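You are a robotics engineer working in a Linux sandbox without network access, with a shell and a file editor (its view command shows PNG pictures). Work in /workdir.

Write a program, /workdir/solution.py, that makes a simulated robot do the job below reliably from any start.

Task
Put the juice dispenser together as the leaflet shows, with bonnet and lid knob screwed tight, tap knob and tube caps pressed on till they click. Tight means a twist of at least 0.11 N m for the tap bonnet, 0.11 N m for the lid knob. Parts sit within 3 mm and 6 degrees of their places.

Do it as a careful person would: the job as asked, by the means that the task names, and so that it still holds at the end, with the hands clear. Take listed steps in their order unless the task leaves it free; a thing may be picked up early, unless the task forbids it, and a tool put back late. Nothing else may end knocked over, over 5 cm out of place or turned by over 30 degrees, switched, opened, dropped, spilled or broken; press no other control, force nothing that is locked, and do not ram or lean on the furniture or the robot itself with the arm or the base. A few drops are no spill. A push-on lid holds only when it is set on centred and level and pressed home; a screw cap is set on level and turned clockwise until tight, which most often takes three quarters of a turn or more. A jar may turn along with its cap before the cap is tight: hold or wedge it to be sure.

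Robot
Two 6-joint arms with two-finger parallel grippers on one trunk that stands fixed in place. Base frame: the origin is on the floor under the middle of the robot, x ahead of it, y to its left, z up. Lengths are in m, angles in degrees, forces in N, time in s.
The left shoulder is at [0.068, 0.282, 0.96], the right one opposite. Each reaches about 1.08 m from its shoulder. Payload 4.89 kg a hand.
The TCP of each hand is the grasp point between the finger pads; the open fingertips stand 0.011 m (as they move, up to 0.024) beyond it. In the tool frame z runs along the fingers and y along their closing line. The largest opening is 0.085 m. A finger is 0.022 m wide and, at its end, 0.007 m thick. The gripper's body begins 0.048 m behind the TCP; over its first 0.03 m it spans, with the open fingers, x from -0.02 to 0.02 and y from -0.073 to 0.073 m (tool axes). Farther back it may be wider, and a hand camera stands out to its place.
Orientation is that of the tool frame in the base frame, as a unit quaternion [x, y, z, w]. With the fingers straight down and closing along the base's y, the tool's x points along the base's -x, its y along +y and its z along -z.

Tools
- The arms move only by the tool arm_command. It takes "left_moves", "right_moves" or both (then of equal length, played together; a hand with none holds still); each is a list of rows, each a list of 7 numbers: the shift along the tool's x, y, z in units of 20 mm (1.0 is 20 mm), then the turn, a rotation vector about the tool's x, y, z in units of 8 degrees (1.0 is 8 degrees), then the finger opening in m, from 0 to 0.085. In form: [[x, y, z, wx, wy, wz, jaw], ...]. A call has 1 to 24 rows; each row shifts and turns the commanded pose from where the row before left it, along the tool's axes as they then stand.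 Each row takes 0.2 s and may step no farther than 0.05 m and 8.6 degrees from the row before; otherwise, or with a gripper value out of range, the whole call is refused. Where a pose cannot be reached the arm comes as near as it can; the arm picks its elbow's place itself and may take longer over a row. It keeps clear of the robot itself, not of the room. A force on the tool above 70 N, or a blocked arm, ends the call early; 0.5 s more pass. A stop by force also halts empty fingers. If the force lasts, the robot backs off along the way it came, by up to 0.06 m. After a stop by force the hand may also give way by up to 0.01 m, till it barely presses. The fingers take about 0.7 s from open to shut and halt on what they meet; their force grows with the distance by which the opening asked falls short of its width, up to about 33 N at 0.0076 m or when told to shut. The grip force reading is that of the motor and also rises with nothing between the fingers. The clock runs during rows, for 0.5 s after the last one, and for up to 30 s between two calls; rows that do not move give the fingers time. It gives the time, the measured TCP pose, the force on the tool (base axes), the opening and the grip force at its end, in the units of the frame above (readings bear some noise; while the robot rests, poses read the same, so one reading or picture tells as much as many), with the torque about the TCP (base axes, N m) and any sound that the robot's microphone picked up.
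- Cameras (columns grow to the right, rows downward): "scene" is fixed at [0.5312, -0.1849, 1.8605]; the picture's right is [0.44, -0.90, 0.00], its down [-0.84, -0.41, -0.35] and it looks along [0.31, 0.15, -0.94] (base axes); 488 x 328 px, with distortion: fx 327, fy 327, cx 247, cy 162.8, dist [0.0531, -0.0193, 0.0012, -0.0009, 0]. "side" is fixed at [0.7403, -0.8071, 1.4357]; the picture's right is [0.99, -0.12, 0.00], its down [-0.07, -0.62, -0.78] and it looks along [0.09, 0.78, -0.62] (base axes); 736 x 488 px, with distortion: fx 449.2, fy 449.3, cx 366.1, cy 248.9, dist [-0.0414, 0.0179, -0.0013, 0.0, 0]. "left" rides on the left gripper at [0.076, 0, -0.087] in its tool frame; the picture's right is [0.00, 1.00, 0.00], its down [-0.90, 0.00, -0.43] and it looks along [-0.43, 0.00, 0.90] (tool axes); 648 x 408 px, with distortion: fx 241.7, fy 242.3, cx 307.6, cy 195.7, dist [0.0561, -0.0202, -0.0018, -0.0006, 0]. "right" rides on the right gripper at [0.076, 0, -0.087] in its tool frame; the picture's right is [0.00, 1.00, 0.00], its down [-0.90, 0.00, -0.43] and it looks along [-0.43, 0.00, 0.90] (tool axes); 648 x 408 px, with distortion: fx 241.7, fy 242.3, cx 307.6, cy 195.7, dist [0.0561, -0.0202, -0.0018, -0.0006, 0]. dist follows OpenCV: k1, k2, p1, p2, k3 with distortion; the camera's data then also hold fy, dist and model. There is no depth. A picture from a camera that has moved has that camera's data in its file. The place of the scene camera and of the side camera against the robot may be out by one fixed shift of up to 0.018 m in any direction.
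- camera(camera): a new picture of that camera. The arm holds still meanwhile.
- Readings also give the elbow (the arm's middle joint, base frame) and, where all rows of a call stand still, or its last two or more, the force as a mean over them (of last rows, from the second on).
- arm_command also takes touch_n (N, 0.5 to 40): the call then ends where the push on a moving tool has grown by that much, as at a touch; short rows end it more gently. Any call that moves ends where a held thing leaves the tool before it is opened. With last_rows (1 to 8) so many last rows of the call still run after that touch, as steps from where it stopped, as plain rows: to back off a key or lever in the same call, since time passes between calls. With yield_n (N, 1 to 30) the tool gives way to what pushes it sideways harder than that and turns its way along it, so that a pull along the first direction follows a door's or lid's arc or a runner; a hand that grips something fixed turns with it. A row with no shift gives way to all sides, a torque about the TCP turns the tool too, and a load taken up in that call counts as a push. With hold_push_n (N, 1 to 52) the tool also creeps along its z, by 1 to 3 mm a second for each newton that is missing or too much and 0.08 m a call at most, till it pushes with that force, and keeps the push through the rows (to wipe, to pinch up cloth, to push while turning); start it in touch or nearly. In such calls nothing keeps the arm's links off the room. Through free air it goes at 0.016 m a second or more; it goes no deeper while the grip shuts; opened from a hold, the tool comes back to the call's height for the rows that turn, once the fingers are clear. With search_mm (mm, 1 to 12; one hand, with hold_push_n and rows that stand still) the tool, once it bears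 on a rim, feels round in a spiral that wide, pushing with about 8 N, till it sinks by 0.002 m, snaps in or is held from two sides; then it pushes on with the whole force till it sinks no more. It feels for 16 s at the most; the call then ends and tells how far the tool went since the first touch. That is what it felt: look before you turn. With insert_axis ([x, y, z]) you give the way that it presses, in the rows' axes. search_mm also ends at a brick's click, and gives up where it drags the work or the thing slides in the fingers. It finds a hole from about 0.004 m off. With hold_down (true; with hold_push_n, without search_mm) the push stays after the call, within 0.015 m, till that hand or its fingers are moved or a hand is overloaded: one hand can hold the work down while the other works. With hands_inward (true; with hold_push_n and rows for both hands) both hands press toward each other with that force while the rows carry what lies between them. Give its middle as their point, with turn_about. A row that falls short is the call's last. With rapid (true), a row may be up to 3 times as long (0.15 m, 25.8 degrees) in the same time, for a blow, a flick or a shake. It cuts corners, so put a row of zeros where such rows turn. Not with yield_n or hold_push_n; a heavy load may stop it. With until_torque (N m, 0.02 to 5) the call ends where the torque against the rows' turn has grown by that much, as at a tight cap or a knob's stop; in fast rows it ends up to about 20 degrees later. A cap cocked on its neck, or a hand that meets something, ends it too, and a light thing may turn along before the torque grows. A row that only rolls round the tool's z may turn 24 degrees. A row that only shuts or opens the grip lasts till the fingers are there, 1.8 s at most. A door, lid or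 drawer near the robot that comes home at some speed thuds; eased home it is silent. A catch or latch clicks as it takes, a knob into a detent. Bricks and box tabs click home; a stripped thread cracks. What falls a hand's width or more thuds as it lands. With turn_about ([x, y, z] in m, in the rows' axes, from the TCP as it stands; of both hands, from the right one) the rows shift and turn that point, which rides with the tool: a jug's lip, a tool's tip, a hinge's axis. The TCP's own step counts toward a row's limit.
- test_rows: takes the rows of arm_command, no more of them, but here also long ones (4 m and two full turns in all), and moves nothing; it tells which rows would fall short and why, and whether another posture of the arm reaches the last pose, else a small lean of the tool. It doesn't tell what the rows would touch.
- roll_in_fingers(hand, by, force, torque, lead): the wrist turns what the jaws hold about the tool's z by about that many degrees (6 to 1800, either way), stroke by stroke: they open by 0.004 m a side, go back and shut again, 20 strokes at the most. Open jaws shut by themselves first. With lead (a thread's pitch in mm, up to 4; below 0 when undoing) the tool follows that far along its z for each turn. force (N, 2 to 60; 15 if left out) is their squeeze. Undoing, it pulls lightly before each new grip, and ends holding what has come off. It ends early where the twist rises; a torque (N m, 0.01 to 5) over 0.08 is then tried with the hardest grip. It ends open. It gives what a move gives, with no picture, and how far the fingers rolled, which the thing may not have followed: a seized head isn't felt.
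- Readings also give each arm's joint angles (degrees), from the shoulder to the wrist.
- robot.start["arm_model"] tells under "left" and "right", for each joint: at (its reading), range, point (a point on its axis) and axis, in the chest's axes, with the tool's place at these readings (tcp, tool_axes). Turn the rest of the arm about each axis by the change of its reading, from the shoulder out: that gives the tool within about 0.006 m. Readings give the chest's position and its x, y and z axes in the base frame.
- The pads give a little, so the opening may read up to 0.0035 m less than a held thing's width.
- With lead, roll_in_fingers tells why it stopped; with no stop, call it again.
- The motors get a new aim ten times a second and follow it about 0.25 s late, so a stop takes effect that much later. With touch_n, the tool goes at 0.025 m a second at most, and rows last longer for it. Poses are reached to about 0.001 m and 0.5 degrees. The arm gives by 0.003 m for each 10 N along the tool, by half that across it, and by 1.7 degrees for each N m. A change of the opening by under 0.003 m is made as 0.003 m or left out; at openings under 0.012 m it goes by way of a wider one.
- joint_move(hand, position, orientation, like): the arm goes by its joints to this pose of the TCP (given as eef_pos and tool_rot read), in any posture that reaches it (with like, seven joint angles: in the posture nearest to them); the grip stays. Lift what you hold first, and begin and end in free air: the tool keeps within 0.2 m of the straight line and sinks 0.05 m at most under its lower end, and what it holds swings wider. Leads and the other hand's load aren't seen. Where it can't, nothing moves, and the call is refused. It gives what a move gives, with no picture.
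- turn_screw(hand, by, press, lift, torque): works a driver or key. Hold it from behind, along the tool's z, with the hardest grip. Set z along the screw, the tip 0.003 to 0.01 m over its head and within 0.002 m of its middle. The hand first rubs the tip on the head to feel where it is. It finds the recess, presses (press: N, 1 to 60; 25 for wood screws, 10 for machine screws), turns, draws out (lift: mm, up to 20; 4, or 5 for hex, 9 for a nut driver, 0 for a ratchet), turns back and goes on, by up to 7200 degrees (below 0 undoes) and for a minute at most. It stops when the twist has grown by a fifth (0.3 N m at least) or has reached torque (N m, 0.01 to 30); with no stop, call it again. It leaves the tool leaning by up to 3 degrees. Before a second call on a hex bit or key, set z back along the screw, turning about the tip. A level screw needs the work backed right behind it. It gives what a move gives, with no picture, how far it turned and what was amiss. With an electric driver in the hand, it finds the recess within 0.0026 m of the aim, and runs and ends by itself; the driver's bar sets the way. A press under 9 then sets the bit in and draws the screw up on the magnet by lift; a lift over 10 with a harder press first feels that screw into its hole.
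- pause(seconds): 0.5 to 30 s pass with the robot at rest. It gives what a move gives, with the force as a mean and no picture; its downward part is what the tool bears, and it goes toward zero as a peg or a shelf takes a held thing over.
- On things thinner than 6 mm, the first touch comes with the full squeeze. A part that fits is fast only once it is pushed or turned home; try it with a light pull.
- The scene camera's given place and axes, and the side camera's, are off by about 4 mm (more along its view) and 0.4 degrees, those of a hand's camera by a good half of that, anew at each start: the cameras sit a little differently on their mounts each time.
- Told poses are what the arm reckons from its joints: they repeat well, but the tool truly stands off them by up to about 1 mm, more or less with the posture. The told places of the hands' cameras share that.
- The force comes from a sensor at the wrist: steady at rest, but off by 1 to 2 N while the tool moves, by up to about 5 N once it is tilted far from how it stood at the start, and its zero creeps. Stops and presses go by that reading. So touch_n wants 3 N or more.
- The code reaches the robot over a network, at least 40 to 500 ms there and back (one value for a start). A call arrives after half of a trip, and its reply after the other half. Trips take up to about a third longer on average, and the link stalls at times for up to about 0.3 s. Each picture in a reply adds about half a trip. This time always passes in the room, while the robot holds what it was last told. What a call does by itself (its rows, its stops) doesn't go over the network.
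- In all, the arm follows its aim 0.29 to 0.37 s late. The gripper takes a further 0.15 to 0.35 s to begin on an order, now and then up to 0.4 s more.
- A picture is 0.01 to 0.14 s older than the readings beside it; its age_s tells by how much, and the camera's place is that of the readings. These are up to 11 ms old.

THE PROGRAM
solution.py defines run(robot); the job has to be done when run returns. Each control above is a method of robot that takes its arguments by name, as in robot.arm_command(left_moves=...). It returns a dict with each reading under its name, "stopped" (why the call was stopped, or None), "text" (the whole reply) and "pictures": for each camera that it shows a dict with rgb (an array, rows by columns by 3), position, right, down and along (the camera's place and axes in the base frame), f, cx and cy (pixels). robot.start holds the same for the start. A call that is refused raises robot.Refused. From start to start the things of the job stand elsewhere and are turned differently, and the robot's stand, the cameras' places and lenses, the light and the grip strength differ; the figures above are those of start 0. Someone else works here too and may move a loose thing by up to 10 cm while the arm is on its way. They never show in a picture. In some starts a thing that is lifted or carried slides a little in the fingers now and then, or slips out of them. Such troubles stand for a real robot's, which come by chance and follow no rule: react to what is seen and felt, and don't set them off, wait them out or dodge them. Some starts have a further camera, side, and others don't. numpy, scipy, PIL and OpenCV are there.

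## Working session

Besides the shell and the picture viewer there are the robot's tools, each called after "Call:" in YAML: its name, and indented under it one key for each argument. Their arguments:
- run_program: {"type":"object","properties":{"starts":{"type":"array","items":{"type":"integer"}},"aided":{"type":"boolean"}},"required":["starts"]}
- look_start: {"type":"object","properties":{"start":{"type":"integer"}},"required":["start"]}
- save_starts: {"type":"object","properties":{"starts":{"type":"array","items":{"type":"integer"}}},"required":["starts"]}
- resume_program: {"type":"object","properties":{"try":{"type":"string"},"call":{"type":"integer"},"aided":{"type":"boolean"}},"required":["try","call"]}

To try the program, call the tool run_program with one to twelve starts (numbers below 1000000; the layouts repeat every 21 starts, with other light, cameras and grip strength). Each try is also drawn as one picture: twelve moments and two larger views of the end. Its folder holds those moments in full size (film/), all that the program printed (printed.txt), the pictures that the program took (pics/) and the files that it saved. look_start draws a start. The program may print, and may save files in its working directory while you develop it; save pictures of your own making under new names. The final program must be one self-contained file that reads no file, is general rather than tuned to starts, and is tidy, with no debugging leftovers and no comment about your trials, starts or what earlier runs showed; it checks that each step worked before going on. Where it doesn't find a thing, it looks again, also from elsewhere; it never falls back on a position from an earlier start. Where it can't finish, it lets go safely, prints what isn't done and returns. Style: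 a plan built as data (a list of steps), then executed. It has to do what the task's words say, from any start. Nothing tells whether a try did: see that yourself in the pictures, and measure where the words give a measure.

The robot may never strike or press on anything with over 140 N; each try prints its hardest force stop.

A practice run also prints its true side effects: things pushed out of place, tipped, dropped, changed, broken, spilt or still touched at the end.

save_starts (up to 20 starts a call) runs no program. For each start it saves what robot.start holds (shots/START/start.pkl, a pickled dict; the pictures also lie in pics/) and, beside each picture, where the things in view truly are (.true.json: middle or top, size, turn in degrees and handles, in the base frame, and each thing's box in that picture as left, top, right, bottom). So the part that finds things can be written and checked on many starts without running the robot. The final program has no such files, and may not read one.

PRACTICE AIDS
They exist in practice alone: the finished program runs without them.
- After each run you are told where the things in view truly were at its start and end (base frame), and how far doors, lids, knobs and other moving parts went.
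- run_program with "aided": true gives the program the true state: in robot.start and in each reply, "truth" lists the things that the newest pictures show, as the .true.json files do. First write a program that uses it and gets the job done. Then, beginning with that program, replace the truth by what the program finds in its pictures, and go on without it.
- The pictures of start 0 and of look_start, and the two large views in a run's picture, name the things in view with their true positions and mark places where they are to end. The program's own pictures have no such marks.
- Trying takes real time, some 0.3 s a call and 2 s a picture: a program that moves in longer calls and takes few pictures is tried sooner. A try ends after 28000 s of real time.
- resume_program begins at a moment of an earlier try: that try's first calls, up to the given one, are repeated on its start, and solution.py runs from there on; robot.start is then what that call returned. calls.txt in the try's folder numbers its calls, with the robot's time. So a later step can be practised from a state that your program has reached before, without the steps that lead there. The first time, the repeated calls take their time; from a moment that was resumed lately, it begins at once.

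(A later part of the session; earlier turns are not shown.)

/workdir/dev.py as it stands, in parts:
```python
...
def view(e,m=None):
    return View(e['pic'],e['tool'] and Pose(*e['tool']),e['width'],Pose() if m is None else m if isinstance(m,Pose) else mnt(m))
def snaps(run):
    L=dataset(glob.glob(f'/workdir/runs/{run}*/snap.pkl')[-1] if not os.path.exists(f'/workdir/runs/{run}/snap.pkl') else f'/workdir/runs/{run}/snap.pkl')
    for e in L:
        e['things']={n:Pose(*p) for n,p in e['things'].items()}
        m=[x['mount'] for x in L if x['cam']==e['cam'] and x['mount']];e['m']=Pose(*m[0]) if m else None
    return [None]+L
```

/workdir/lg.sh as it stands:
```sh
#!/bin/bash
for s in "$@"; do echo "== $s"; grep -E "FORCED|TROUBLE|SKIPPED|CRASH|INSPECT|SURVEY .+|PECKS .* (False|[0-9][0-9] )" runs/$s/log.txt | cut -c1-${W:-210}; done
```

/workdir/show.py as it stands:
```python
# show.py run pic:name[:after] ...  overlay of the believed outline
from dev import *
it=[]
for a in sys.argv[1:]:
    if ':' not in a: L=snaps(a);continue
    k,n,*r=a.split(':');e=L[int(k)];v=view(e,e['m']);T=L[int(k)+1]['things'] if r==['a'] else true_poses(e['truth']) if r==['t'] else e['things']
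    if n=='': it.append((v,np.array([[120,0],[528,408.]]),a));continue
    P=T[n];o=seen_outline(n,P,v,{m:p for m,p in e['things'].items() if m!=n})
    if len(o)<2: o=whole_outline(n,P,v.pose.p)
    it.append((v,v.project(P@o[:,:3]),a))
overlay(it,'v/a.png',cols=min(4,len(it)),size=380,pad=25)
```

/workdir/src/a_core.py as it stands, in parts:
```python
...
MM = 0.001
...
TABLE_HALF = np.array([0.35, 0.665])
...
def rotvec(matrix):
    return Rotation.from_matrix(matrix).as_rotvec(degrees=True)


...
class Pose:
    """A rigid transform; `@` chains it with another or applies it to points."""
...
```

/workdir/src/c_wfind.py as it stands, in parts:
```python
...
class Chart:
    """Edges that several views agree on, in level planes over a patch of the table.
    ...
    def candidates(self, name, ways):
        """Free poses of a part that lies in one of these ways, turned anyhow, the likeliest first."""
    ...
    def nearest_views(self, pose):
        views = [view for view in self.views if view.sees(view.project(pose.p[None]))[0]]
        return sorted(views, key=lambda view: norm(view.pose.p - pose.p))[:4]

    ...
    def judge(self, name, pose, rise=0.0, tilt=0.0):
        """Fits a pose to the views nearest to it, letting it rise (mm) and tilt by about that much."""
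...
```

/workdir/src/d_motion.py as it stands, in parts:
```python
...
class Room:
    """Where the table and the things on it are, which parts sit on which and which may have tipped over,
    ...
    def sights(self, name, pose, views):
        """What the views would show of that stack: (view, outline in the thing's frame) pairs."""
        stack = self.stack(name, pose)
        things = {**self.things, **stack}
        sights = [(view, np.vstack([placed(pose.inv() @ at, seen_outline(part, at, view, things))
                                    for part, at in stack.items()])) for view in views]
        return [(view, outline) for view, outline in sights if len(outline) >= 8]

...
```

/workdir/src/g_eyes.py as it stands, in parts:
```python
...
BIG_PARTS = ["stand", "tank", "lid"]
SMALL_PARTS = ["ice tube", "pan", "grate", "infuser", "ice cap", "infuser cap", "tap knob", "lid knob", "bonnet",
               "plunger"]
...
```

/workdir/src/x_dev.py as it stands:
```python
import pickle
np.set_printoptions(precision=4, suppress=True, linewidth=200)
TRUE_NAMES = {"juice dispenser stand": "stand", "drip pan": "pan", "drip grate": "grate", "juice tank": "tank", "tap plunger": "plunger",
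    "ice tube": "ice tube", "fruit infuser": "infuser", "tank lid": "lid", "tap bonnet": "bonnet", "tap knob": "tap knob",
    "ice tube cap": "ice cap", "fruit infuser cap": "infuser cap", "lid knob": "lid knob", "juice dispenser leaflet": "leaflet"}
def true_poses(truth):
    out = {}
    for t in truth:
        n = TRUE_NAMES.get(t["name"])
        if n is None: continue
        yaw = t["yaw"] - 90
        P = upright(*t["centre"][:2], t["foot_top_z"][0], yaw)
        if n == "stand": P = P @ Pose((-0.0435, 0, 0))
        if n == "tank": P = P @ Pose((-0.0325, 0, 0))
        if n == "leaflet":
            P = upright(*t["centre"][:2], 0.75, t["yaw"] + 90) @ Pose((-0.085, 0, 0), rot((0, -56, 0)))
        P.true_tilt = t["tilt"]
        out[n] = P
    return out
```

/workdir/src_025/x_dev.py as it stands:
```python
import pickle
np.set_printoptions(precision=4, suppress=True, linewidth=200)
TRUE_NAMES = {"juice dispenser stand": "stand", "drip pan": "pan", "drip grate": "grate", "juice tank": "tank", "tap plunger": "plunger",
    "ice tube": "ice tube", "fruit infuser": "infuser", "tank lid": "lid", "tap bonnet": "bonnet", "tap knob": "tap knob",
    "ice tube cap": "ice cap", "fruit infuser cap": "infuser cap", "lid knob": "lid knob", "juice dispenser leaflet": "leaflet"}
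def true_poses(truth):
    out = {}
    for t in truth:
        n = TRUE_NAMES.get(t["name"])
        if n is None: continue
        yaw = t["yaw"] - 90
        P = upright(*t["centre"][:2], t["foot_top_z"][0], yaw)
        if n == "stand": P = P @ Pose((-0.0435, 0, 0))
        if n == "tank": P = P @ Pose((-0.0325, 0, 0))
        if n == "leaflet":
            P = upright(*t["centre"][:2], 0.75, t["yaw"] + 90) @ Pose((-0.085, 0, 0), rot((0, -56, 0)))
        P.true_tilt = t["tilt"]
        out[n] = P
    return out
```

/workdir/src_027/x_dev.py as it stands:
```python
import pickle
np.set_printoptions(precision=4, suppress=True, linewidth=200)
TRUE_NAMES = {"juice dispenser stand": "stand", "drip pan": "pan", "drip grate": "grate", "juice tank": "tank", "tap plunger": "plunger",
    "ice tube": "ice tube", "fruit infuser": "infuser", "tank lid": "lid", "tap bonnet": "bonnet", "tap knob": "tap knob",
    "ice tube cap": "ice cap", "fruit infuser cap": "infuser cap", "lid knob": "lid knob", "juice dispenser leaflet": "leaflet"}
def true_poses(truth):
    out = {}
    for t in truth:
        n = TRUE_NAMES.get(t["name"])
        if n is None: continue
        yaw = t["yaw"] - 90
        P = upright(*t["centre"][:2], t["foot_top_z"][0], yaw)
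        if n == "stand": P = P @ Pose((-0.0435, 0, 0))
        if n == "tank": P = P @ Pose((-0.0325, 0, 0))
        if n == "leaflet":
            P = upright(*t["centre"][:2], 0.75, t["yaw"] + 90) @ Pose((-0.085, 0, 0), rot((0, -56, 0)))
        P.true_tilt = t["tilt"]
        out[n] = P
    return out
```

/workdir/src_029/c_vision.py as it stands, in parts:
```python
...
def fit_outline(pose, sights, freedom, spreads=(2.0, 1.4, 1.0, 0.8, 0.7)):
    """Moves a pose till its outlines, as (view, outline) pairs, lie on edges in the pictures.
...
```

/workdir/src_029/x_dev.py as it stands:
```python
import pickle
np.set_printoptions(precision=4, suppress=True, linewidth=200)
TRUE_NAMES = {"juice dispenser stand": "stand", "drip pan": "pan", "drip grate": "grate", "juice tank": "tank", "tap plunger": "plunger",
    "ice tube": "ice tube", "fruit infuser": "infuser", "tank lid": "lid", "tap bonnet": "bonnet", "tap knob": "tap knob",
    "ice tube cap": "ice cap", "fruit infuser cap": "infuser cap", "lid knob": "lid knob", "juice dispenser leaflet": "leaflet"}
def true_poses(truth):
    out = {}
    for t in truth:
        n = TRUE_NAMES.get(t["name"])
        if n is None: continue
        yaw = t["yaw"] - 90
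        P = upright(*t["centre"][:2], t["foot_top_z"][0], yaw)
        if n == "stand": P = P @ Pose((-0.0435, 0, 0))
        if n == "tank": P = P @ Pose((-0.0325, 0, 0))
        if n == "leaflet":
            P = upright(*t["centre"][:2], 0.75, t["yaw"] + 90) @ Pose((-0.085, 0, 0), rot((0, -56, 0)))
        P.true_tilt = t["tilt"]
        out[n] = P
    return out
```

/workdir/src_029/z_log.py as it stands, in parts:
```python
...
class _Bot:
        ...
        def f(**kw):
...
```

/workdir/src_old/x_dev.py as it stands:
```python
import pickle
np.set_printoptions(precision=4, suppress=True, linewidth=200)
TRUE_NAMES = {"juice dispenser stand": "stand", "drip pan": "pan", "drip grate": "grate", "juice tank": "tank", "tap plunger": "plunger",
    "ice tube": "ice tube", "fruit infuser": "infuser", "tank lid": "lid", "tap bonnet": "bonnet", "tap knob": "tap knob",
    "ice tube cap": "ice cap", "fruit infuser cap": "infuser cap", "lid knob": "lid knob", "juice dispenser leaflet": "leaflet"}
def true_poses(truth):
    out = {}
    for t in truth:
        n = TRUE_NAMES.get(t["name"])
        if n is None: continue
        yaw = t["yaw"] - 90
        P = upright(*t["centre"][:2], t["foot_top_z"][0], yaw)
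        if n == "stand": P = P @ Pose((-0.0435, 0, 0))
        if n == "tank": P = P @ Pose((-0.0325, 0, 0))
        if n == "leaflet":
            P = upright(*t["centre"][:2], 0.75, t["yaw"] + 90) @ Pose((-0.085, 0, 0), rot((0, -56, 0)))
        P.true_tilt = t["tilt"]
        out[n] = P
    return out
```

Call:
run_program:
  starts: [118,119,120,121,122,123,130,132]
  aided: true

```text
start 118: the program ran to its end; ended at 2118 s after 999 calls; force stops 0; side effects: none; picture: runs/030_start118/film.png
truly, at the start (base frame, m): juice dispenser stand middle [0.833, 0.023, 0.803], turned 91.0 degrees; drip pan middle [0.707, -0.161, 0.75], turned -7.0 degrees; drip grate middle [0.706, -0.296, 0.756], turned 16.0 degrees; juice tank middle [0.973, 0.342, 0.807], turned -167.0 degrees; tap plunger middle [0.8, -0.127, 0.769], turned 56.0 degrees; ice tube middle [0.786, 0.318, 0.796], turned 13.0 degrees; fruit infuser middle [0.698, 0.171, 0.796], turned -172.0 degrees; tank lid middle [0.904, -0.251, 0.759], turned -55.0 degrees; tap bonnet middle [0.695, 0.374, 0.748], turned -6.0 degrees; tap knob middle [0.651, 0.044, 0.753], turned 72.0 degrees; ice tube cap middle [0.688, 0.549, 0.747], turned -157.0 degrees; fruit infuser cap middle [0.694, 0.284, 0.747], turned 41.0 degrees; lid knob middle [0.787, -0.412, 0.754], turned 153.0 degrees
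truly, at the end (base frame, m): juice dispenser stand middle [0.777, 0.13, 0.803], turned 99.0 degrees; drip pan middle [0.862, 0.144, 0.762], turned -81.0 degrees; drip grate middle [0.861, 0.144, 0.771], turned -80.0 degrees; juice tank middle [0.767, 0.128, 0.919], turned 98.0 degrees; tap plunger middle [0.858, 0.141, 0.897], turned -20.0 degrees; ice tube middle [0.74, 0.09, 0.912], turned 179.0 degrees; fruit infuser middle [0.73, 0.159, 0.912], turned -31.0 degrees; tank lid middle [0.735, 0.124, 0.998], turned -36.0 degrees; tap bonnet middle [0.859, 0.141, 0.894], turned -156.0 degrees; tap knob middle [0.858, 0.141, 0.929], turned 44.0 degrees; ice tube cap middle [0.74, 0.09, 0.968], turned 100.0 degrees; lid knob middle [0.735, 0.124, 1.02], turned -174.0 degrees
Trying to place the plunger: the plunger slipped out of the fingers
Trying to place the ice tube: the ice tube slipped out of the fingers
Trying to place the infuser: the infuser slipped out of the fingers
The dispenser is put together.

start 119: the program ran to its end; ended at 2644 s after 1244 calls; force stops 0; side effects: none; picture: runs/030_start119/film.png
truly, at the start (base frame, m): juice dispenser stand middle [0.836, 0.025, 0.803], turned 86.0 degrees; drip pan middle [0.715, -0.18, 0.75], turned 130.0 degrees; drip grate middle [0.787, -0.313, 0.756], turned -179.0 degrees; juice tank middle [0.837, 0.276, 0.807], turned -82.0 degrees; tap plunger middle [0.668, -0.08, 0.769], turned 37.0 degrees; ice tube middle [1.007, 0.47, 0.796], turned 18.0 degrees; fruit infuser middle [0.669, 0.406, 0.796], turned 132.0 degrees; tank lid middle [0.976, -0.231, 0.759], turned 124.0 degrees; tap bonnet middle [0.639, 0.04, 0.748], turned 93.0 degrees; tap knob middle [0.653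, 0.185, 0.753], turned -140.0 degrees; ice tube cap middle [0.611, 0.331, 0.747], turned 32.0 degrees; fruit infuser cap middle [0.675, 0.508, 0.747], turned 111.0 degrees; lid knob middle [0.809, -0.196, 0.754], turned 140.0 degrees
truly, at the end (base frame, m): juice dispenser stand middle [0.77, 0.14, 0.803], turned 91.0 degrees; drip pan middle [0.857, 0.143, 0.762], turned -88.0 degrees; drip grate middle [0.857, 0.143, 0.771], turned 91.0 degrees; juice tank middle [0.759, 0.141, 0.919], turned 91.0 degrees; tap plunger middle [0.852, 0.142, 0.897], turned 48.0 degrees; ice tube middle [0.727, 0.105, 0.912], turned -88.0 degrees; fruit infuser middle [0.726, 0.176, 0.912], turned 13.0 degrees; tank lid middle [0.726, 0.141, 0.998], turned 152.0 degrees; tap bonnet middle [0.851, 0.143, 0.894], turned -94.0 degrees; tap knob middle [0.852, 0.142, 0.929], turned -87.0 degrees; ice tube cap middle [0.727, 0.105, 0.967], turned -55.0 degrees; fruit infuser cap middle [0.726, 0.176, 0.967], turned 1.0 degrees; lid knob middle [0.726, 0.141, 1.02], turned 177.0 degrees
Trying to position the stand: the tap knob slipped out of the fingers
Trying to place the bonnet: the fingers did not get hold of the bonnet
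Trying to place the ice tube: the ice tube slipped out of the fingers
Trying to place the ice tube: the ice tube did not stay where it was put
Trying to place the infuser: the infuser slipped out of the fingers
The dispenser is put together.

start 120: the program ran to its end; ended at 2667 s after 1058 calls; force stops 0; side effects: none; picture: runs/030_start120/film.png
truly, at the start (base frame, m): juice dispenser stand middle [0.8, 0.017, 0.803], turned -98.0 degrees; drip pan middle [0.7, -0.184, 0.75], turned 104.0 degrees; drip grate middle [0.785, -0.448, 0.756], turned -40.0 degrees; juice tank middle [1.003, 0.252, 0.807], turned -87.0 degrees; tap plunger middle [0.873, -0.156, 0.769], turned -63.0 degrees; ice tube middle [1.124, 0.389, 0.796], turned 155.0 degrees; fruit infuser middle [0.658, 0.279, 0.796], turned -89.0 degrees; tank lid middle [0.87, -0.278, 0.759], turned -98.0 degrees; tap bonnet middle [0.781, 0.366, 0.748], turned 87.0 degrees; tap knob middle [0.625, 0.327, 0.753], turned 100.0 degrees; ice tube cap middle [0.747, 0.276, 0.747], turned -104.0 degrees; fruit infuser cap middle [0.731, 0.174, 0.747], turned 26.0 degrees; lid knob middle [0.875, -0.434, 0.754], turned 154.0 degrees
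truly, at the end (base frame, m): juice dispenser stand middle [0.757, 0.138, 0.803], turned -102.0 degrees; drip pan middle [0.673, 0.156, 0.762], turned 78.0 degrees; drip grate middle [0.673, 0.156, 0.771], turned -102.0 degrees; juice tank middle [0.769, 0.134, 0.919], turned -103.0 degrees; tap plunger middle [0.679, 0.155, 0.897], turned -51.0 degrees; ice tube middle [0.808, 0.16, 0.912], turned -131.0 degrees; fruit infuser middle [0.793, 0.092, 0.912], turned -15.0 degrees; tank lid middle [0.801, 0.126, 0.998], turned -80.0 degrees; tap bonnet middle [0.679, 0.155, 0.894], turned 124.0 degrees; tap knob middle [0.679, 0.155, 0.929], turned 143.0 degrees; ice tube cap middle [0.822, 0.238, 0.747], turned -41.0 degrees; fruit infuser cap middle [0.793, 0.092, 0.967], turned 67.0 degrees; lid knob middle [0.801, 0.126, 1.02], turned -165.0 degrees
Trying to position the stand: the infuser cap slipped out of the fingers
Trying to place the bonnet: the bonnet slipped out of the fingers
Trying to place the ice cap: the ice cap slipped out of the fingers
Trying to place the ice cap: the fingers met something at the ice cap
Trying to place the ice cap: the fingers met something at the ice cap
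Trying to place the ice cap: the fingers met something at the ice cap
The dispenser is put together.

start 121: the program ran to its end; ended at 1903 s after 885 calls; force stops 0; side effects: none; picture: runs/030_start121/film.png
truly, at the start (base frame, m): juice dispenser stand middle [0.858, -0.177, 0.803], turned -100.0 degrees; drip pan middle [0.659, -0.342, 0.75], turned 157.0 degrees; drip grate middle [0.697, -0.654, 0.756], turned 145.0 degrees; juice tank middle [1.022, 0.03, 0.807], turned 86.0 degrees; tap plunger middle [0.876, -0.344, 0.769], turned 56.0 degrees; ice tube middle [0.896, 0.257, 0.796], turned -138.0 degrees; fruit infuser middle [0.707, 0.206, 0.796], turned 29.0 degrees; tank lid middle [0.815, -0.474, 0.759], turned -106.0 degrees; tap bonnet middle [0.802, 0.002, 0.748], turned 66.0 degrees; tap knob middle [0.642, -0.249, 0.753], turned -108.0 degrees; ice tube cap middle [0.728, 0.015, 0.747], turned -76.0 degrees; fruit infuser cap middle [0.808, 0.159, 0.747], turned -168.0 degrees; lid knob middle [0.639, -0.518, 0.754], turned 37.0 degrees
truly, at the end (base frame, m): juice dispenser stand middle [0.772, -0.134, 0.803], turned -103.0 degrees; drip pan middle [0.688, -0.115, 0.762], turned 77.0 degrees; drip grate middle [0.688, -0.114, 0.771], turned 77.0 degrees; juice tank middle [0.783, -0.138, 0.919], turned -104.0 degrees; tap plunger middle [0.693, -0.116, 0.897], turned -102.0 degrees; ice tube middle [0.823, -0.112, 0.912], turned -99.0 degrees; fruit infuser middle [0.806, -0.181, 0.912], turned -116.0 degrees; tank lid middle [0.814, -0.146, 0.998], turned -80.0 degrees; tap bonnet middle [0.693, -0.116, 0.894], turned 92.0 degrees; tap knob middle [0.693, -0.116, 0.929], turned -92.0 degrees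; ice tube cap middle [0.823, -0.112, 0.967], turned -40.0 degrees; fruit infuser cap middle [0.806, -0.181, 0.967], turned 85.0 degrees; lid knob middle [0.814, -0.146, 1.02], turned 78.0 degrees
Trying to place the plunger: the plunger slipped out of the fingers
Trying to place the ice cap: the ice cap slipped out of the fingers
Trying to place the lid: the lid slipped out of the fingers
The dispenser is put together.

start 122: the program ran to its end; ended at 2400 s after 1019 calls; force stops 0; side effects: none; picture: runs/030_start122/film.png
truly, at the start (base frame, m): juice dispenser stand middle [0.752, -0.158, 0.803], turned -97.0 degrees; drip pan middle [0.682, -0.329, 0.75], turned 180.0 degrees; drip grate middle [0.673, -0.467, 0.756], turned -107.0 degrees; juice tank middle [0.844, 0.074, 0.807], turned -51.0 degrees; tap plunger middle [0.938, -0.103, 0.769], turned 15.0 degrees; ice tube middle [0.673, 0.163, 0.796], turned 75.0 degrees; fruit infuser middle [0.99, 0.257, 0.796], turned 11.0 degrees; tank lid middle [0.863, -0.38, 0.759], turned -103.0 degrees; tap bonnet middle [0.953, 0.334, 0.748], turned 103.0 degrees; tap knob middle [0.661, 0.073, 0.753], turned -106.0 degrees; ice tube cap middle [0.851, 0.314, 0.747], turned -103.0 degrees; fruit infuser cap middle [0.713, 0.293, 0.747], turned 20.0 degrees; lid knob middle [0.912, -0.251, 0.754], turned 153.0 degrees
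truly, at the end (base frame, m): juice dispenser stand middle [0.752, -0.158, 0.803], turned -97.0 degrees; drip pan middle [0.666, -0.148, 0.762], turned -96.0 degrees; drip grate middle [0.665, -0.148, 0.771], turned -96.0 degrees; juice tank middle [0.761, -0.159, 0.919], turned -97.0 degrees; tap plunger middle [0.67, -0.147, 0.897], turned 41.0 degrees; ice tube middle [0.798, -0.129, 0.912], turned 164.0 degrees; fruit infuser middle [0.789, -0.198, 0.912], turned 55.0 degrees; tank lid middle [0.9, -0.499, 0.773], turned 166.0 degrees; tap bonnet middle [0.669, -0.147, 0.894], turned 57.0 degrees; tap knob middle [0.67, -0.147, 0.929], turned -121.0 degrees; ice tube cap middle [0.798, -0.129, 0.967], turned -65.0 degrees; fruit infuser cap middle [0.789, -0.198, 0.967], turned 92.0 degrees; lid knob middle [0.951, -0.437, 0.754], turned -95.0 degrees
Trying to place the plunger: the plunger slid in the fingers
Trying to place the bonnet: the bonnet slipped out of the fingers
Trying to place the ice tube: the ice tube slipped out of the fingers
Trying to place the lid: the lid slipped out of the fingers
Trying to place the lid: the lid is not where it was
Trying to place the lid: the lid is not where it was
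Trying to place the lid: no hand can get at the lid
The dispenser is put together.

start 123: the program ran to its end; ended at 2193 s after 1023 calls; force stops 0; side effects: none; picture: runs/030_start123/film.png
truly, at the start (base frame, m): juice dispenser stand middle [0.803, -0.042, 0.803], turned -88.0 degrees; drip pan middle [0.641, -0.193, 0.75], turned -179.0 degrees; drip grate middle [0.78, -0.45, 0.756], turned -9.0 degrees; juice tank middle [0.89, 0.181, 0.807], turned -89.0 degrees; tap plunger middle [0.735, 0.204, 0.769], turned 126.0 degrees; ice tube middle [1.019, 0.013, 0.796], turned -74.0 degrees; fruit infuser middle [0.954, 0.382, 0.796], turned 102.0 degrees; tank lid middle [0.827, -0.271, 0.759], turned 144.0 degrees; tap bonnet middle [0.66, 0.301, 0.748], turned -26.0 degrees; tap knob middle [0.966, 0.324, 0.753], turned -87.0 degrees; ice tube cap middle [0.802, 0.334, 0.747], turned 113.0 degrees; fruit infuser cap middle [0.726, 0.42, 0.747], turned -11.0 degrees; lid knob middle [0.633, -0.317, 0.754], turned 72.0 degrees
truly, at the end (base frame, m): juice dispenser stand middle [0.746, -0.083, 0.803], turned -86.0 degrees; drip pan middle [0.66, -0.089, 0.762], turned 94.0 degrees; drip grate middle [0.66, -0.09, 0.771], turned 94.0 degrees; juice tank middle [0.758, -0.083, 0.919], turned -86.0 degrees; tap plunger middle [0.666, -0.089, 0.897], turned 103.0 degrees; ice tube middle [0.788, -0.047, 0.912], turned -8.0 degrees; fruit infuser middle [0.793, -0.116, 0.912], turned 132.0 degrees; tank lid middle [0.944, -0.234, 0.759], turned -58.0 degrees; tap bonnet middle [0.666, -0.089, 0.894], turned -48.0 degrees; tap knob middle [0.666, -0.089, 0.929], turned 144.0 degrees; ice tube cap middle [0.788, -0.047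, 0.967], turned 29.0 degrees; fruit infuser cap middle [0.793, -0.116, 0.967], turned 39.0 degrees; lid knob middle [0.633, -0.317, 0.754], turned 72.0 degrees
Trying to position the stand: the pan slipped out of the fingers
Trying to place the infuser cap: the infuser cap slipped out of the fingers
Trying to place the lid: the lid slipped out of the fingers
Trying to place the lid: the lid is not to be seen
Trying to place the lid: no hand can get at the lid
Trying to place the lid: the lid is not to be seen
The dispenser is put together.

start 130: the program ran to its end; ended at 754 s after 299 calls; force stops 0; side effects: none; picture: runs/030_start130/film.png
truly, at the start (base frame, m): juice dispenser stand middle [0.951, 0.032, 0.803], turned 92.0 degrees; drip pan middle [0.671, 0.019, 0.75], turned 107.0 degrees; drip grate middle [0.76, -0.365, 0.756], turned -80.0 degrees; juice tank middle [0.953, 0.249, 0.807], turned 94.0 degrees; tap plunger middle [0.696, -0.217, 0.769], turned -168.0 degrees; ice tube middle [0.797, 0.321, 0.796], turned 166.0 degrees; fruit infuser middle [0.724, 0.369, 0.796], turned -58.0 degrees; tank lid middle [0.884, -0.203, 0.759], turned -86.0 degrees; tap bonnet middle [0.763, 0.051, 0.748], turned 65.0 degrees; tap knob middle [0.884, 0.461, 0.753], turned 116.0 degrees; ice tube cap middle [0.678, 0.522, 0.747], turned -18.0 degrees; fruit infuser cap middle [0.807, 0.405, 0.747], turned 176.0 degrees; lid knob middle [0.743, -0.12, 0.754], turned 179.0 degrees
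truly, at the end (base frame, m): juice dispenser stand middle [0.951, 0.032, 0.803], turned 92.0 degrees; drip pan middle [0.742, -0.365, 0.766], turned 2.0 degrees; drip grate middle [0.76, -0.361, 0.756], turned -81.0 degrees; juice tank middle [0.966, 0.339, 0.807], turned 92.0 degrees; tap plunger middle [0.696, -0.217, 0.769], turned -168.0 degrees; ice tube middle [0.797, 0.321, 0.796], turned 166.0 degrees; fruit infuser middle [0.724, 0.369, 0.796], turned -58.0 degrees; tank lid middle [0.884, -0.203, 0.759], turned -86.0 degrees; tap bonnet middle [0.712, -0.043, 0.748], turned -55.0 degrees; tap knob middle [0.884, 0.461, 0.753], turned 116.0 degrees; ice tube cap middle [0.678, 0.522, 0.747], turned -18.0 degrees; fruit infuser cap middle [0.807, 0.405, 0.747], turned 176.0 degrees; lid knob middle [0.743, -0.12, 0.754], turned 179.0 degrees
Trying to position the stand: the right arm met something on its way
Trying to position the stand: the grate is not where it was
Trying to position the stand: there is no place where both arms can work on the stand
Trying to position the stand: the fingers did not get hold of the grate
Not done: position the stand, place the pan, place the grate, place the tank, place the plunger, place the bonnet, screw the bonnet, place the tap knob, press the tap knob, place the ice tube, place the infuser, place the ice cap, press the ice cap, place the infuser cap, press the infuser cap, place the lid, place the lid knob, screw the lid knob, centre the bonnet

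start 132: the program ran to its end; ended at 2444 s after 1084 calls; force stops 0; side effects: none; picture: runs/030_start132/film.png
truly, at the start (base frame, m): juice dispenser stand middle [0.8, -0.079, 0.803], turned -96.0 degrees; drip pan middle [0.657, -0.236, 0.75], turned 86.0 degrees; drip grate middle [0.653, -0.396, 0.756], turned -148.0 degrees; juice tank middle [0.865, 0.125, 0.807], turned -94.0 degrees; tap plunger middle [1.013, 0.003, 0.769], turned -140.0 degrees; ice tube middle [1.002, -0.127, 0.796], turned -6.0 degrees; fruit infuser middle [0.803, 0.429, 0.796], turned -144.0 degrees; tank lid middle [0.835, -0.274, 0.759], turned -101.0 degrees; tap bonnet middle [0.722, 0.259, 0.748], turned -91.0 degrees; tap knob middle [0.732, 0.313, 0.753], turned -8.0 degrees; ice tube cap middle [0.937, 0.249, 0.747], turned 38.0 degrees; fruit infuser cap middle [0.705, 0.082, 0.747], turned -158.0 degrees; lid knob middle [0.783, -0.416, 0.754], turned -47.0 degrees
truly, at the end (base frame, m): juice dispenser stand middle [0.742, -0.091, 0.803], turned -94.0 degrees; drip pan middle [0.655, -0.084, 0.762], turned 86.0 degrees; drip grate middle [0.655, -0.084, 0.771], turned -94.0 degrees; juice tank middle [0.754, -0.092, 0.919], turned -95.0 degrees; tap plunger middle [0.663, -0.084, 0.897], turned -157.0 degrees; ice tube middle [0.789, -0.06, 0.912], turned 42.0 degrees; fruit infuser middle [0.784, -0.13, 0.912], turned -152.0 degrees; tank lid middle [0.787, -0.094, 0.998], turned -84.0 degrees; tap bonnet middle [0.662, -0.084, 0.894], turned -167.0 degrees; tap knob middle [0.663, -0.084, 0.929], turned -52.0 degrees; ice tube cap middle [0.789, -0.06, 0.967], turned -51.0 degrees; lid knob middle [0.787, -0.094, 1.02],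 turned 150.0 degrees
Trying to place the pan: the pan slipped out of the fingers
Trying to place the plunger: the plunger slipped out of the fingers
Trying to place the ice tube: the ice tube slipped out of the fingers
Trying to place the infuser: the infuser slipped out of the fingers
Trying to place the lid knob: the lid knob slipped out of the fingers
The dispenser is put together.
```

```bash
cd /workdir && W=190 ./lg.sh 030_start130 030_start122 030_start123 030_start120 030_start119 | grep -v SURVEY; sed -n 1,30p runs/030_start130/log.txt | cut -c1-170
```

```text
== 030_start130
[73 p19 164] TROUBLE in put_down the right arm met something on its way support 0.61 ([0.951, 0.032, 0.803], 0)
[141 p36 321] TROUBLE in spot the grate is not where it was support 0.02 ([0.951, 0.032, 0.803], 0)
[198 p53 459]   INSPECT grate at [ 0.745 -0.366  0.748]: m0.37 e24 err [-22.6  -0.3  -0.6] yaw -9.0 tilt 180.0/0
[211 p57 485]   INSPECT grate at [1.01  0.069 0.805]: m0.56 e87 err [264.7 416.3  17.4] yaw -6.3 tilt 2.0/0
[211 p57 485] TROUBLE in site there is no place where both arms can work on the stand support 0.02 ([0.951, 0.032, 0.803], 0)
[268 p74 656]   INSPECT pan at [ 0.742 -0.366  0.752]: m0.59 e147 err [-0.9 -0.1 -1.6] yaw 0.3 tilt 1.2/0
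[298 p78 749] TROUBLE in take the fingers did not get hold of the grate support 0.61 ([0.951, 0.032, 0.803], 0)
[298 p78 749] SKIPPED position the stand {'name': 'juice dispenser stand', 'centre': [0.951, 0.032, 0.803], 'size': [0.17, 0.257, 0.126], 'yaw': 92.0, 'tilt': 0, 'foot_top_z': [0.74, 0.866]}
== 030_start122
[126 p30 254] TROUBLE in pick the plunger slid in the fingers support 0.59 ([0.938, -0.103, 0.769], 0)
[224 p54 462] FORCED bonnet 8 20
[225 p54 469] TROUBLE in send the bonnet slipped out of the fingers support 0.78 ([0.823, 0.115, 0.748], 0)
[283 p71 623]   INSPECT bonnet at [0.824 0.113 0.74 ]: m0.81 e175 err [ 0.4 -1.  -0. ] tilt 0.0/0
[437 p89 949] FORCED ice tube 7 20
[438 p89 955] TROUBLE in send the ice tube slipped out of the fingers support 0.84 ([0.827, 0.062, 0.796], 0)
[496 p106 1113]   INSPECT ice tube at [0.827 0.061 0.74 ]: m0.68 e146 err [-0.3 -0.6  0. ] tilt 0.0/0
[702 p143 1550] FORCED lid 9 17
[703 p143 1556] TROUBLE in send the lid slipped out of the fingers support 0.62 ([0.9, -0.499, 0.773], 12)
[764 p160 1708]   INSPECT lid knob at [ 0.656 -0.184  0.781]: m0.60 e72 err [-295.8  273.    18.3] tilt 119.0/180
[775 p163 1738] TROUBLE in spot the lid is not where it was support 0.41 ([0.9, -0.499, 0.773], 12)
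[823 p178 1835] TROUBLE in spot the lid is not where it was support 0.35 ([0.9, -0.499, 0.773], 12)
[880 p195 1971]   INSPECT lid knob at [ 0.669 -0.139  0.802]: m0.53 e77 err [-298.   284.9   28.3] tilt 93.3/180
[898 p199 2043]   INSPECT lid knob at [ 0.899 -0.501  0.78 ]: m0.37 e29 err [-49.3 -65.   12.4] tilt 166.9/180
[915 p203 2114]   INSPECT lid knob at [ 0.842 -0.449  0.764]: m0.36 e14 err [-56.  -63.6  16.4] tilt 24.3/180
[932 p207 2176]   INSPECT lid knob at [ 0.779 -0.292  0.74 ]: m0.36 e18 err [-161.9  188.5    4.3] tilt 48.4/180
[948 p211 2229]   INSPECT lid knob at [ 0.923 -0.178  0.74 ]: m0.44 e56 err [-49.4 204.2   5. ] tilt 115.6/180
[965 p215 2294]   INSPECT lid knob at [ 0.809 -0.034  0.74 ]: m0.36 e21 err [-148.9  356.1    3.7] tilt 47.9/180
[965 p215 2294] TROUBLE in place no hand can get at the lid support 0.35 ([0.9, -0.499, 0.773], 12)
[965 p215 2294] SKIPPED place the lid {'name': 'tank lid', 'centre': [0.9, -0.499, 0.773], 'size': [0.154, 0.154, 0.038], 'yaw': 166.0, 'tilt': 12, 'foot_top_z': [0.732, 0.814]}
== 030_start123
[52 p16 100] FORCED pan 2 16
[53 p16 103] TROUBLE in send the pan slipped out of the fingers support 0.77 ([0.803, -0.042, 0.803], 0)
[111 p33 235]   INSPECT pan at [ 0.661 -0.219  0.739]: m0.74 e225 err [ 0.5  0.7 -0.1] yaw 0.0 tilt 0.0/0
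[556 p103 1065] FORCED infuser cap 4 19
[557 p103 1070] TROUBLE in send the infuser cap slipped out of the fingers support 0.80 ([0.671, 0.043, 0.747], 0)
[617 p120 1211]   INSPECT infuser cap at [0.671 0.043 0.739]: m0.83 e101 err [-0.1 -0.2  0.2] tilt 0.0/0
[675 p131 1305] FORCED lid 9 17
[676 p131 1310] TROUBLE in send the lid slipped out of the fingers support 0.69 ([0.944, -0.234, 0.759], 161)
[734 p148 1441]   INSPECT lid at [ 0.67  -0.118  0.778]: m0.36 e27 err [-296.6  121.9   17.9] tilt 4.9/161
[752 p152 1510]   INSPECT lid at [ 0.871 -0.149  0.74 ]: m0.29 e-5 err [-72.6  84.4  -0.1] tilt 0.0/161
[766 p156 1539]   INSPECT lid at [ 0.791 -0.081  0.979]: m0.26 e-20 err [-159.7  151.6  231.6] tilt 4.4/161
[784 p160 1600]   INSPECT lid at [ 0.8  -0.21  0.74]: m0.29 e-5 err [-130.3   -4.3   26.6] tilt 24.4/161
[803 p164 1664]   INSPECT lid at [ 0.92  -0.071  0.74 ]: m0.30 e1 err [-4.1 63.6 -0.1] tilt 0.0/161
[819 p168 1719]   INSPECT lid at [0.781 0.049 0.74 ]: m0.26 e-18 err [-240.6  279.    26.7] tilt 24.5/161
[819 p168 1719] TROUBLE in survey the lid is not to be seen support 0.69 ([0.944, -0.234, 0.759], 161)
[858 p181 1774] TROUBLE in place no hand can get at the lid support 0.69 ([0.944, -0.234, 0.759], 161)
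[915 p198 1910]   INSPECT lid at [ 0.666 -0.051  0.764]: m0.37 e34 err [-294.6  160.5   16.9] tilt 3.9/161
[930 p202 1953]   INSPECT lid at [ 0.791 -0.081  0.979]: m0.28 e-11 err [-153.6  151.3  238.3] tilt 4.5/161
[949 p206 2015]   INSPECT lid at [ 0.8  -0.21  0.74]: m0.30 e1 err [-158.8    1.7   38.6] tilt 24.0/161
[967 p210 2073]   INSPECT lid at [ 0.92  -0.071  0.74 ]: m0.36 e30 err [-2.5 63.6 18.1] tilt 4.8/161
[983 p214 2129]   INSPECT lid at [0.781 0.049 0.74 ]: m0.24 e-27 err [-240.9  276.9   17.6] tilt 5.2/161
[983 p214 2129] TROUBLE in survey the lid is not to be seen support 0.69 ([0.944, -0.234, 0.759], 161)
[983 p214 2129] SKIPPED place the lid {'name': 'tank lid', 'centre': [0.944, -0.234, 0.759], 'size': [0.154, 0.154, 0.038], 'yaw': -58.0, 'tilt': 161, 'foot_top_z': [0.705, 0.813]}
== 030_start120
[52 p16 129] FORCED infuser cap 5 10
[53 p16 135] TROUBLE in send the infuser cap slipped out of the fingers support 0.77 ([0.8, 0.017, 0.803], 0)
[110 p33 279]   INSPECT infuser cap at [0.699 0.012 0.755]: m0.87 e107 err [0.3 0.1 0.5] tilt 7.3/8
[265 p62 649] FORCED bonnet 5 10
[266 p62 656] TROUBLE in send the bonnet slipped out of the fingers support 0.87 ([0.733, 0.268, 0.763], 0)
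[325 p79 821]   INSPECT bonnet at [0.731 0.266 0.755]: m0.90 e205 err [ 0.6 -0.4  0.5] tilt 0.2/0
[550 p110 1351] FORCED ice cap 10 23
[551 p110 1358] TROUBLE in send the ice cap slipped out of the fingers support 0.80 ([0.822, 0.238, 0.747], 0)
[610 p127 1523]   INSPECT ice cap at [0.823 0.237 0.74 ]: m0.85 e102 err [ 0.1 -0.2  0.2] tilt 0.0/0
[618 p128 1552] TROUBLE in take the fingers met something at the ice cap support 0.91 ([0.822, 0.238, 0.747], 0)
[676 p145 1712]   INSPECT ice cap at [0.822 0.237 0.74 ]: m0.86 e104 err [ 0.  -0.2  0.2] tilt 0.0/0
[684 p146 1739] TROUBLE in take the fingers met something at the ice cap support 0.93 ([0.822, 0.238, 0.747], 0)
[742 p163 1902]   INSPECT ice cap at [0.822 0.237 0.74 ]: m0.85 e101 err [ 0.1 -0.1  0.2] tilt 0.0/0
[750 p164 1930] TROUBLE in take the fingers met something at the ice cap support 0.93 ([0.822, 0.238, 0.747], 0)
[750 p164 1930] SKIPPED place the ice cap {'name': 'ice tube cap', 'centre': [0.822, 0.238, 0.747], 'size': [0.047, 0.047, 0.015], 'yaw': -41.0, 'tilt': 0, 'foot_top_z': [0.74, 0.755]}
== 030_start119
[71 p19 147] FORCED tap knob 4 9
[72 p19 151] TROUBLE in send the tap knob slipped out of the fingers support 0.75 ([0.836, 0.025, 0.803], 0)
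[130 p36 278]   INSPECT tap knob at [ 0.69  -0.013  0.766]: m0.77 e114 err [ 0.5 -0.4 -0.1] tilt 180.0/180
[184 p46 422]   INSPECT tap knob at [0.644 0.258 0.749]: m0.71 e97 err [ 0.6 -0.2 -0.5] tilt 78.0/78
[218 p53 501]   INSPECT tap knob at [0.636 0.267 0.74 ]: m0.67 e83 err [-0.1 -0.1 -0.1] tilt 0.0/0
[370 p80 799] TROUBLE in take the fingers did not get hold of the bonnet support 0.86 ([0.777, -0.114, 0.748], 0)
[624 p114 1278] FORCED ice tube 1 24
[625 p114 1282] TROUBLE in send the ice tube slipped out of the fingers support 0.82 ([1.047, 0.402, 0.76], 90)
[683 p131 1437]   INSPECT ice tube at [1.072 0.351 0.76 ]: m0.63 e107 err [ 0.3  0.  -0.2] tilt 90.0/90
[723 p138 1559]   INSPECT ice tube at [ 0.635 -0.184  0.76 ]: m0.32 e1 err [-18.3 -38.3  45.6] tilt 155.8/90
[723 p138 1559] TROUBLE in set_aside the ice tube did not stay where it was put support 0.73 ([0.691, -0.171, 0.76], 90)
[781 p155 1714]   INSPECT ice tube at [ 0.634 -0.172  0.761]: m0.77 e149 err [-0.8  0.1 -0.2] tilt 90.0/90
[821 p162 1833]   INSPECT ice tube at [ 0.684 -0.123  0.74 ]: m0.78 e184 err [-0.2  0.4  0. ] tilt 0.0/0
[861 p170 1907] FORCED infuser 5 18
[862 p170 1912] TROUBLE in send the infuser slipped out of the fingers support 0.80 ([0.775, 0.338, 0.796], 0)
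[920 p187 2054]   INSPECT infuser at [0.775 0.338 0.739]: m0.73 e166 err [0.2 0.1 0. ] tilt 0.0/0
[1099 p216 2367]   PECKS lid knob False 10 2.2! 2.2! 2.5! 2.3! 2.5! 2.3! 2.3! 2.3! 2.4! 2.3!
[1134 p217 2417]   PECKS lid knob False 10 2.3! 2.6! 2.6! 1.8! 2.6! 2.3! 2.5! 2.3! 1.4! 2.5!
[3 p1 6]     watch UNKNOWN 0 []
[40 p13 63]     standing grate 0.51 err [-89.5 383.   -0.6] yaw 7.8 tilt 0.0/0
[40 p13 63] SURVEY grate err [-89.5 383.   -0.6] yaw 7.8 tilt 0.0/0
[40 p13 63]   site [-0.2   0.12  0.  ] ['tank', 'pan', 'grate', 'bonnet']
[45 p14 105]     spot tank 0.79 moved 0.1 err [0.8 0.6 0.4] yaw -0.0 tilt 0.0/0
[51 p15 114]     load tank 0.62 slide 0.1 turn 0.8 err [0.7 0.5 0.4] yaw -0.4 tilt 0.7/1
[52 p16 114]     watch 11 ['infuser 0.88', 'stand 0.95']
[52 p16 114]   picked tank left lean 0 cost 0 goal [0.933 0.339 0.74 ] 0
[64 p17 146]     spot pan 0.70 moved 0.9 err [ 0.1 -0.4 -0.1] yaw 0.1 tilt 0.0/0
[70 p18 155]     load pan 0.61 slide 0.3 turn 0.6 err [-0.8 -1.7 -0.2] yaw 0.6 tilt 0.8/0
[71 p19 155]     watch 8 ['ice tube 0.94', 'stand 0.96']
[71 p19 155]   picked pan right lean 0 cost 14 goal [ 0.74  -0.366  0.74 ] 0
[73 p19 164] TROUBLE in put_down the right arm met something on its way support 0.61 ([0.951, 0.032, 0.803], 0)
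[80 p20 184]     watch UNKNOWN 13 ['grate 0.95', 'stand 0.96']
[119 p32 244] SURVEY grate err [-87.4 380.   -0.6] yaw 8.1 tilt 0.0/0
[119 p32 244]   site [-0.2   0.12  0.  ] ['pan', 'grate', 'bonnet']
[124 p33 285]     spot pan 0.71 moved 0.9 err [-0.3 -1.  -0.1] yaw -0.2 tilt 0.5/0
[130 p34 294]     load pan 0.56 slide 0.3 turn 0.3 err [-0.5 -1.5 -0.1] yaw -0.0 tilt 0.7/0
[131 p35 294]     watch 9 ['stand 0.96', 'lid 0.98']
[131 p35 294]   picked pan right lean 0 cost 14 goal [ 0.74  -0.366  0.74 ] 0
[141 p36 321] TROUBLE in spot the grate is not where it was support 0.02 ([0.951, 0.032, 0.803], 0)
[143 p37 326]     watch UNKNOWN 13 ['grate 0.17', 'stand 0.96']
[181 p49 384]     standing stand 0.46 err [-4.7  1.8 -0. ] yaw 0.1 tilt 0.0/0
[181 p49 384]     standing grate 0.54 err [106.7 451.8  -0.6] yaw 82.4 tilt 0.0/0
[181 p49 384]     lying grate: m0.61 e98 err [-18.   -5.1   7.6] yaw 83.0 tilt 11.6/0 | m0.71 e80 err [-19.   -3.9   8.6] yaw -83.7 tilt 166.6/0 | m0.61 e63 err [-22.4  -
[198 p53 459]     lying grate: m0.34 e15 err [-23.5  -9.3   5. ] yaw 71.1 tilt 178.9/0 | m0.33 e11 err [-36.2  -4.3   5.8] yaw 82.7 tilt 172.6/0 | m0.33 e9 err [-22.4  -0
[198 p53 459]   INSPECT grate at [ 0.745 -0.366  0.748]: m0.37 e24 err [-22.6  -0.3  -0.6] yaw -9.0 tilt 180.0/0
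[211 p57 485]     lying grate: m0.55 e85 err [262.4 418.   17.3] yaw 22.1 tilt 179.3/0 | m0.54 e81 err [264.4 416.4  17.6] yaw -7.2 tilt 1.9/0 | m0.51 e71 err [268.5 417.
[211 p57 485]   INSPECT grate at [1.01  0.069 0.805]: m0.56 e87 err [264.7 416.3  17.4] yaw -6.3 tilt 2.0/0
[211 p57 485] SURVEY pan err [ -0.4  -0.5 -16.1] yaw 0.6 tilt 0.0/0; grate err [264.7 416.3  17.4] yaw -6.3 tilt 2.0/0
```

```bash
cd /workdir && OMP_NUM_THREADS=1 python3 show.py 030_start130 8:grate:t 9:grate:t 10:grate:t 12:grate:t 13:grate:t 17:pan:t 18:pan:a 9:pan:t
```

```text
(no output)
```

View /workdir/v/a.png

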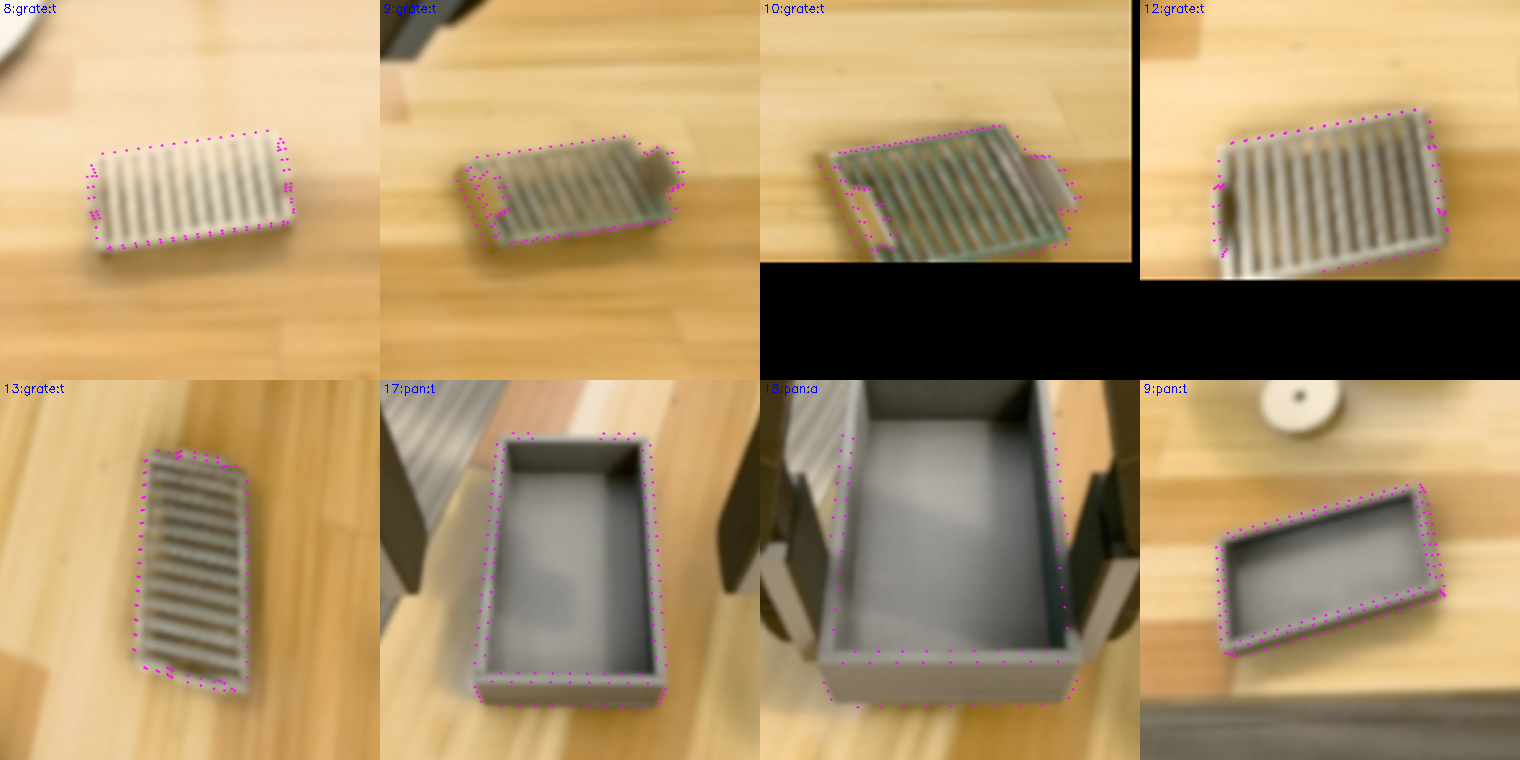

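```bash
cd /workdir && cat > t24.py <<'E'
from dev import *
def first(run):
    L=snaps(run)[1:];S=[]
    for e in L[1:]:
        if 'sweep' not in e['by']: break
        S.append(e)
    S=S[:12];RAW={TRUE_NAMES.get(t['name']):t for t in S[-1]['truth']};T=true_poses(RAW.values());e=L[len(S)+1]
    room=Room(Pose(*e['table']));room.things['leaflet']=e['things']['leaflet']
    return room,[view(e,e['m']) for e in S],T,S
if __name__=='__main__':
    room,V,T,S=first(sys.argv[1]);C=Chart(V,room,room.table,TABLE_HALF+.03,{})
    for n in BIG_PARTS+SMALL_PARTS:
        if n=='grate': print([(p.p[:2].round(3),round(C.judge(n,p).merit,2)) for p in islice(C.candidates(n,[Pose()]),14)])
        room.things[n]=T[n];f=C.judge(n,T[n]);print(n,'%.2f'%f.merit,((f.pose.p-T[n].p)/MM).round(1),['%.2f'%fit_outline(f.pose,[s],(4,4,0,0,0,1))[1] for s in room.sights(n,T[n],C.nearest_views(T[n]))])
    for e in S[0],S[-1]: print(e['m'].p/MM,rotvec(e['m'].R))
E
OMP_NUM_THREADS=1 python3 t24.py 030_start130
```

```text
stand 0.67 [ 0.3  0.4 -0. ] ['0.85', '0.68', '0.76', '0.60']
tank 0.78 [ 0.9  0.7 -0. ] ['0.83', '0.78', '0.81', '0.79']
lid 0.67 [-0.8  0.2 -0. ] ['0.74', '0.65', '0.74', '0.64']
ice tube 0.79 [ 0.2  0.8 -0. ] ['0.79', '0.74', '0.81', '0.91']
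pan 0.64 [ 0.3  0.6 -0. ] ['0.85', '0.67', '0.70', '0.82']
[(array([ 0.759, -0.366]), 0.5), (array([0.67 , 0.017]), 0.51), (array([ 1.097, -0.463]), 0.33), (array([ 0.632, -0.291]), 0.36), (array([ 0.633, -0.317]), 0.39), (array([ 0.754, -0.458]), 0.34), (array([ 1.013, -0.405]), 0.22), (array([ 1.111, -0.466]), 0.38), (array([ 0.78 , -0.219]), 0.21), (array([ 1.048, -0.17 ]), 0.36), (array([ 1.011, -0.371]), 0.25), (array([ 0.624, -0.001]), 0.26), (array([ 1.012, -0.391]), 0.21), (array([ 0.93 , -0.514]), 0.21)]
grate 0.57 [ 0.1  0.4 -0. ] ['0.53', '0.63', '0.54', '0.62']
infuser 0.76 [ 1.2  0.8 -0. ] ['0.85', '0.74', '0.81', '0.81']
ice cap 0.91 [ 0.9  0.7 -0. ] ['0.93', '0.93', '0.94']
infuser cap 0.82 [ 0.9 -0.2 -0. ] ['0.82', '0.81', '0.85', '0.81']
tap knob 0.85 [ 0.7 -0.  -0. ] ['0.82', '0.84', '0.87', '0.88']
lid knob 0.76 [ 0.5  0.6 -0. ] ['0.85', '0.78', '0.76', '0.84']
bonnet 0.79 [ 0.1  0.2 -0. ] ['0.85', '0.80', '0.94', '0.85']
plunger 0.68 [ 0.1  0.  -0. ] ['0.64', '0.66', '0.73', '0.80']
[ 1.3818 -0.5611  0.9692] [-0.0354  0.1555  0.0321]
[-0.1448 -0.1291 -0.961 ] [-0.0487  0.3159  0.0593]
```

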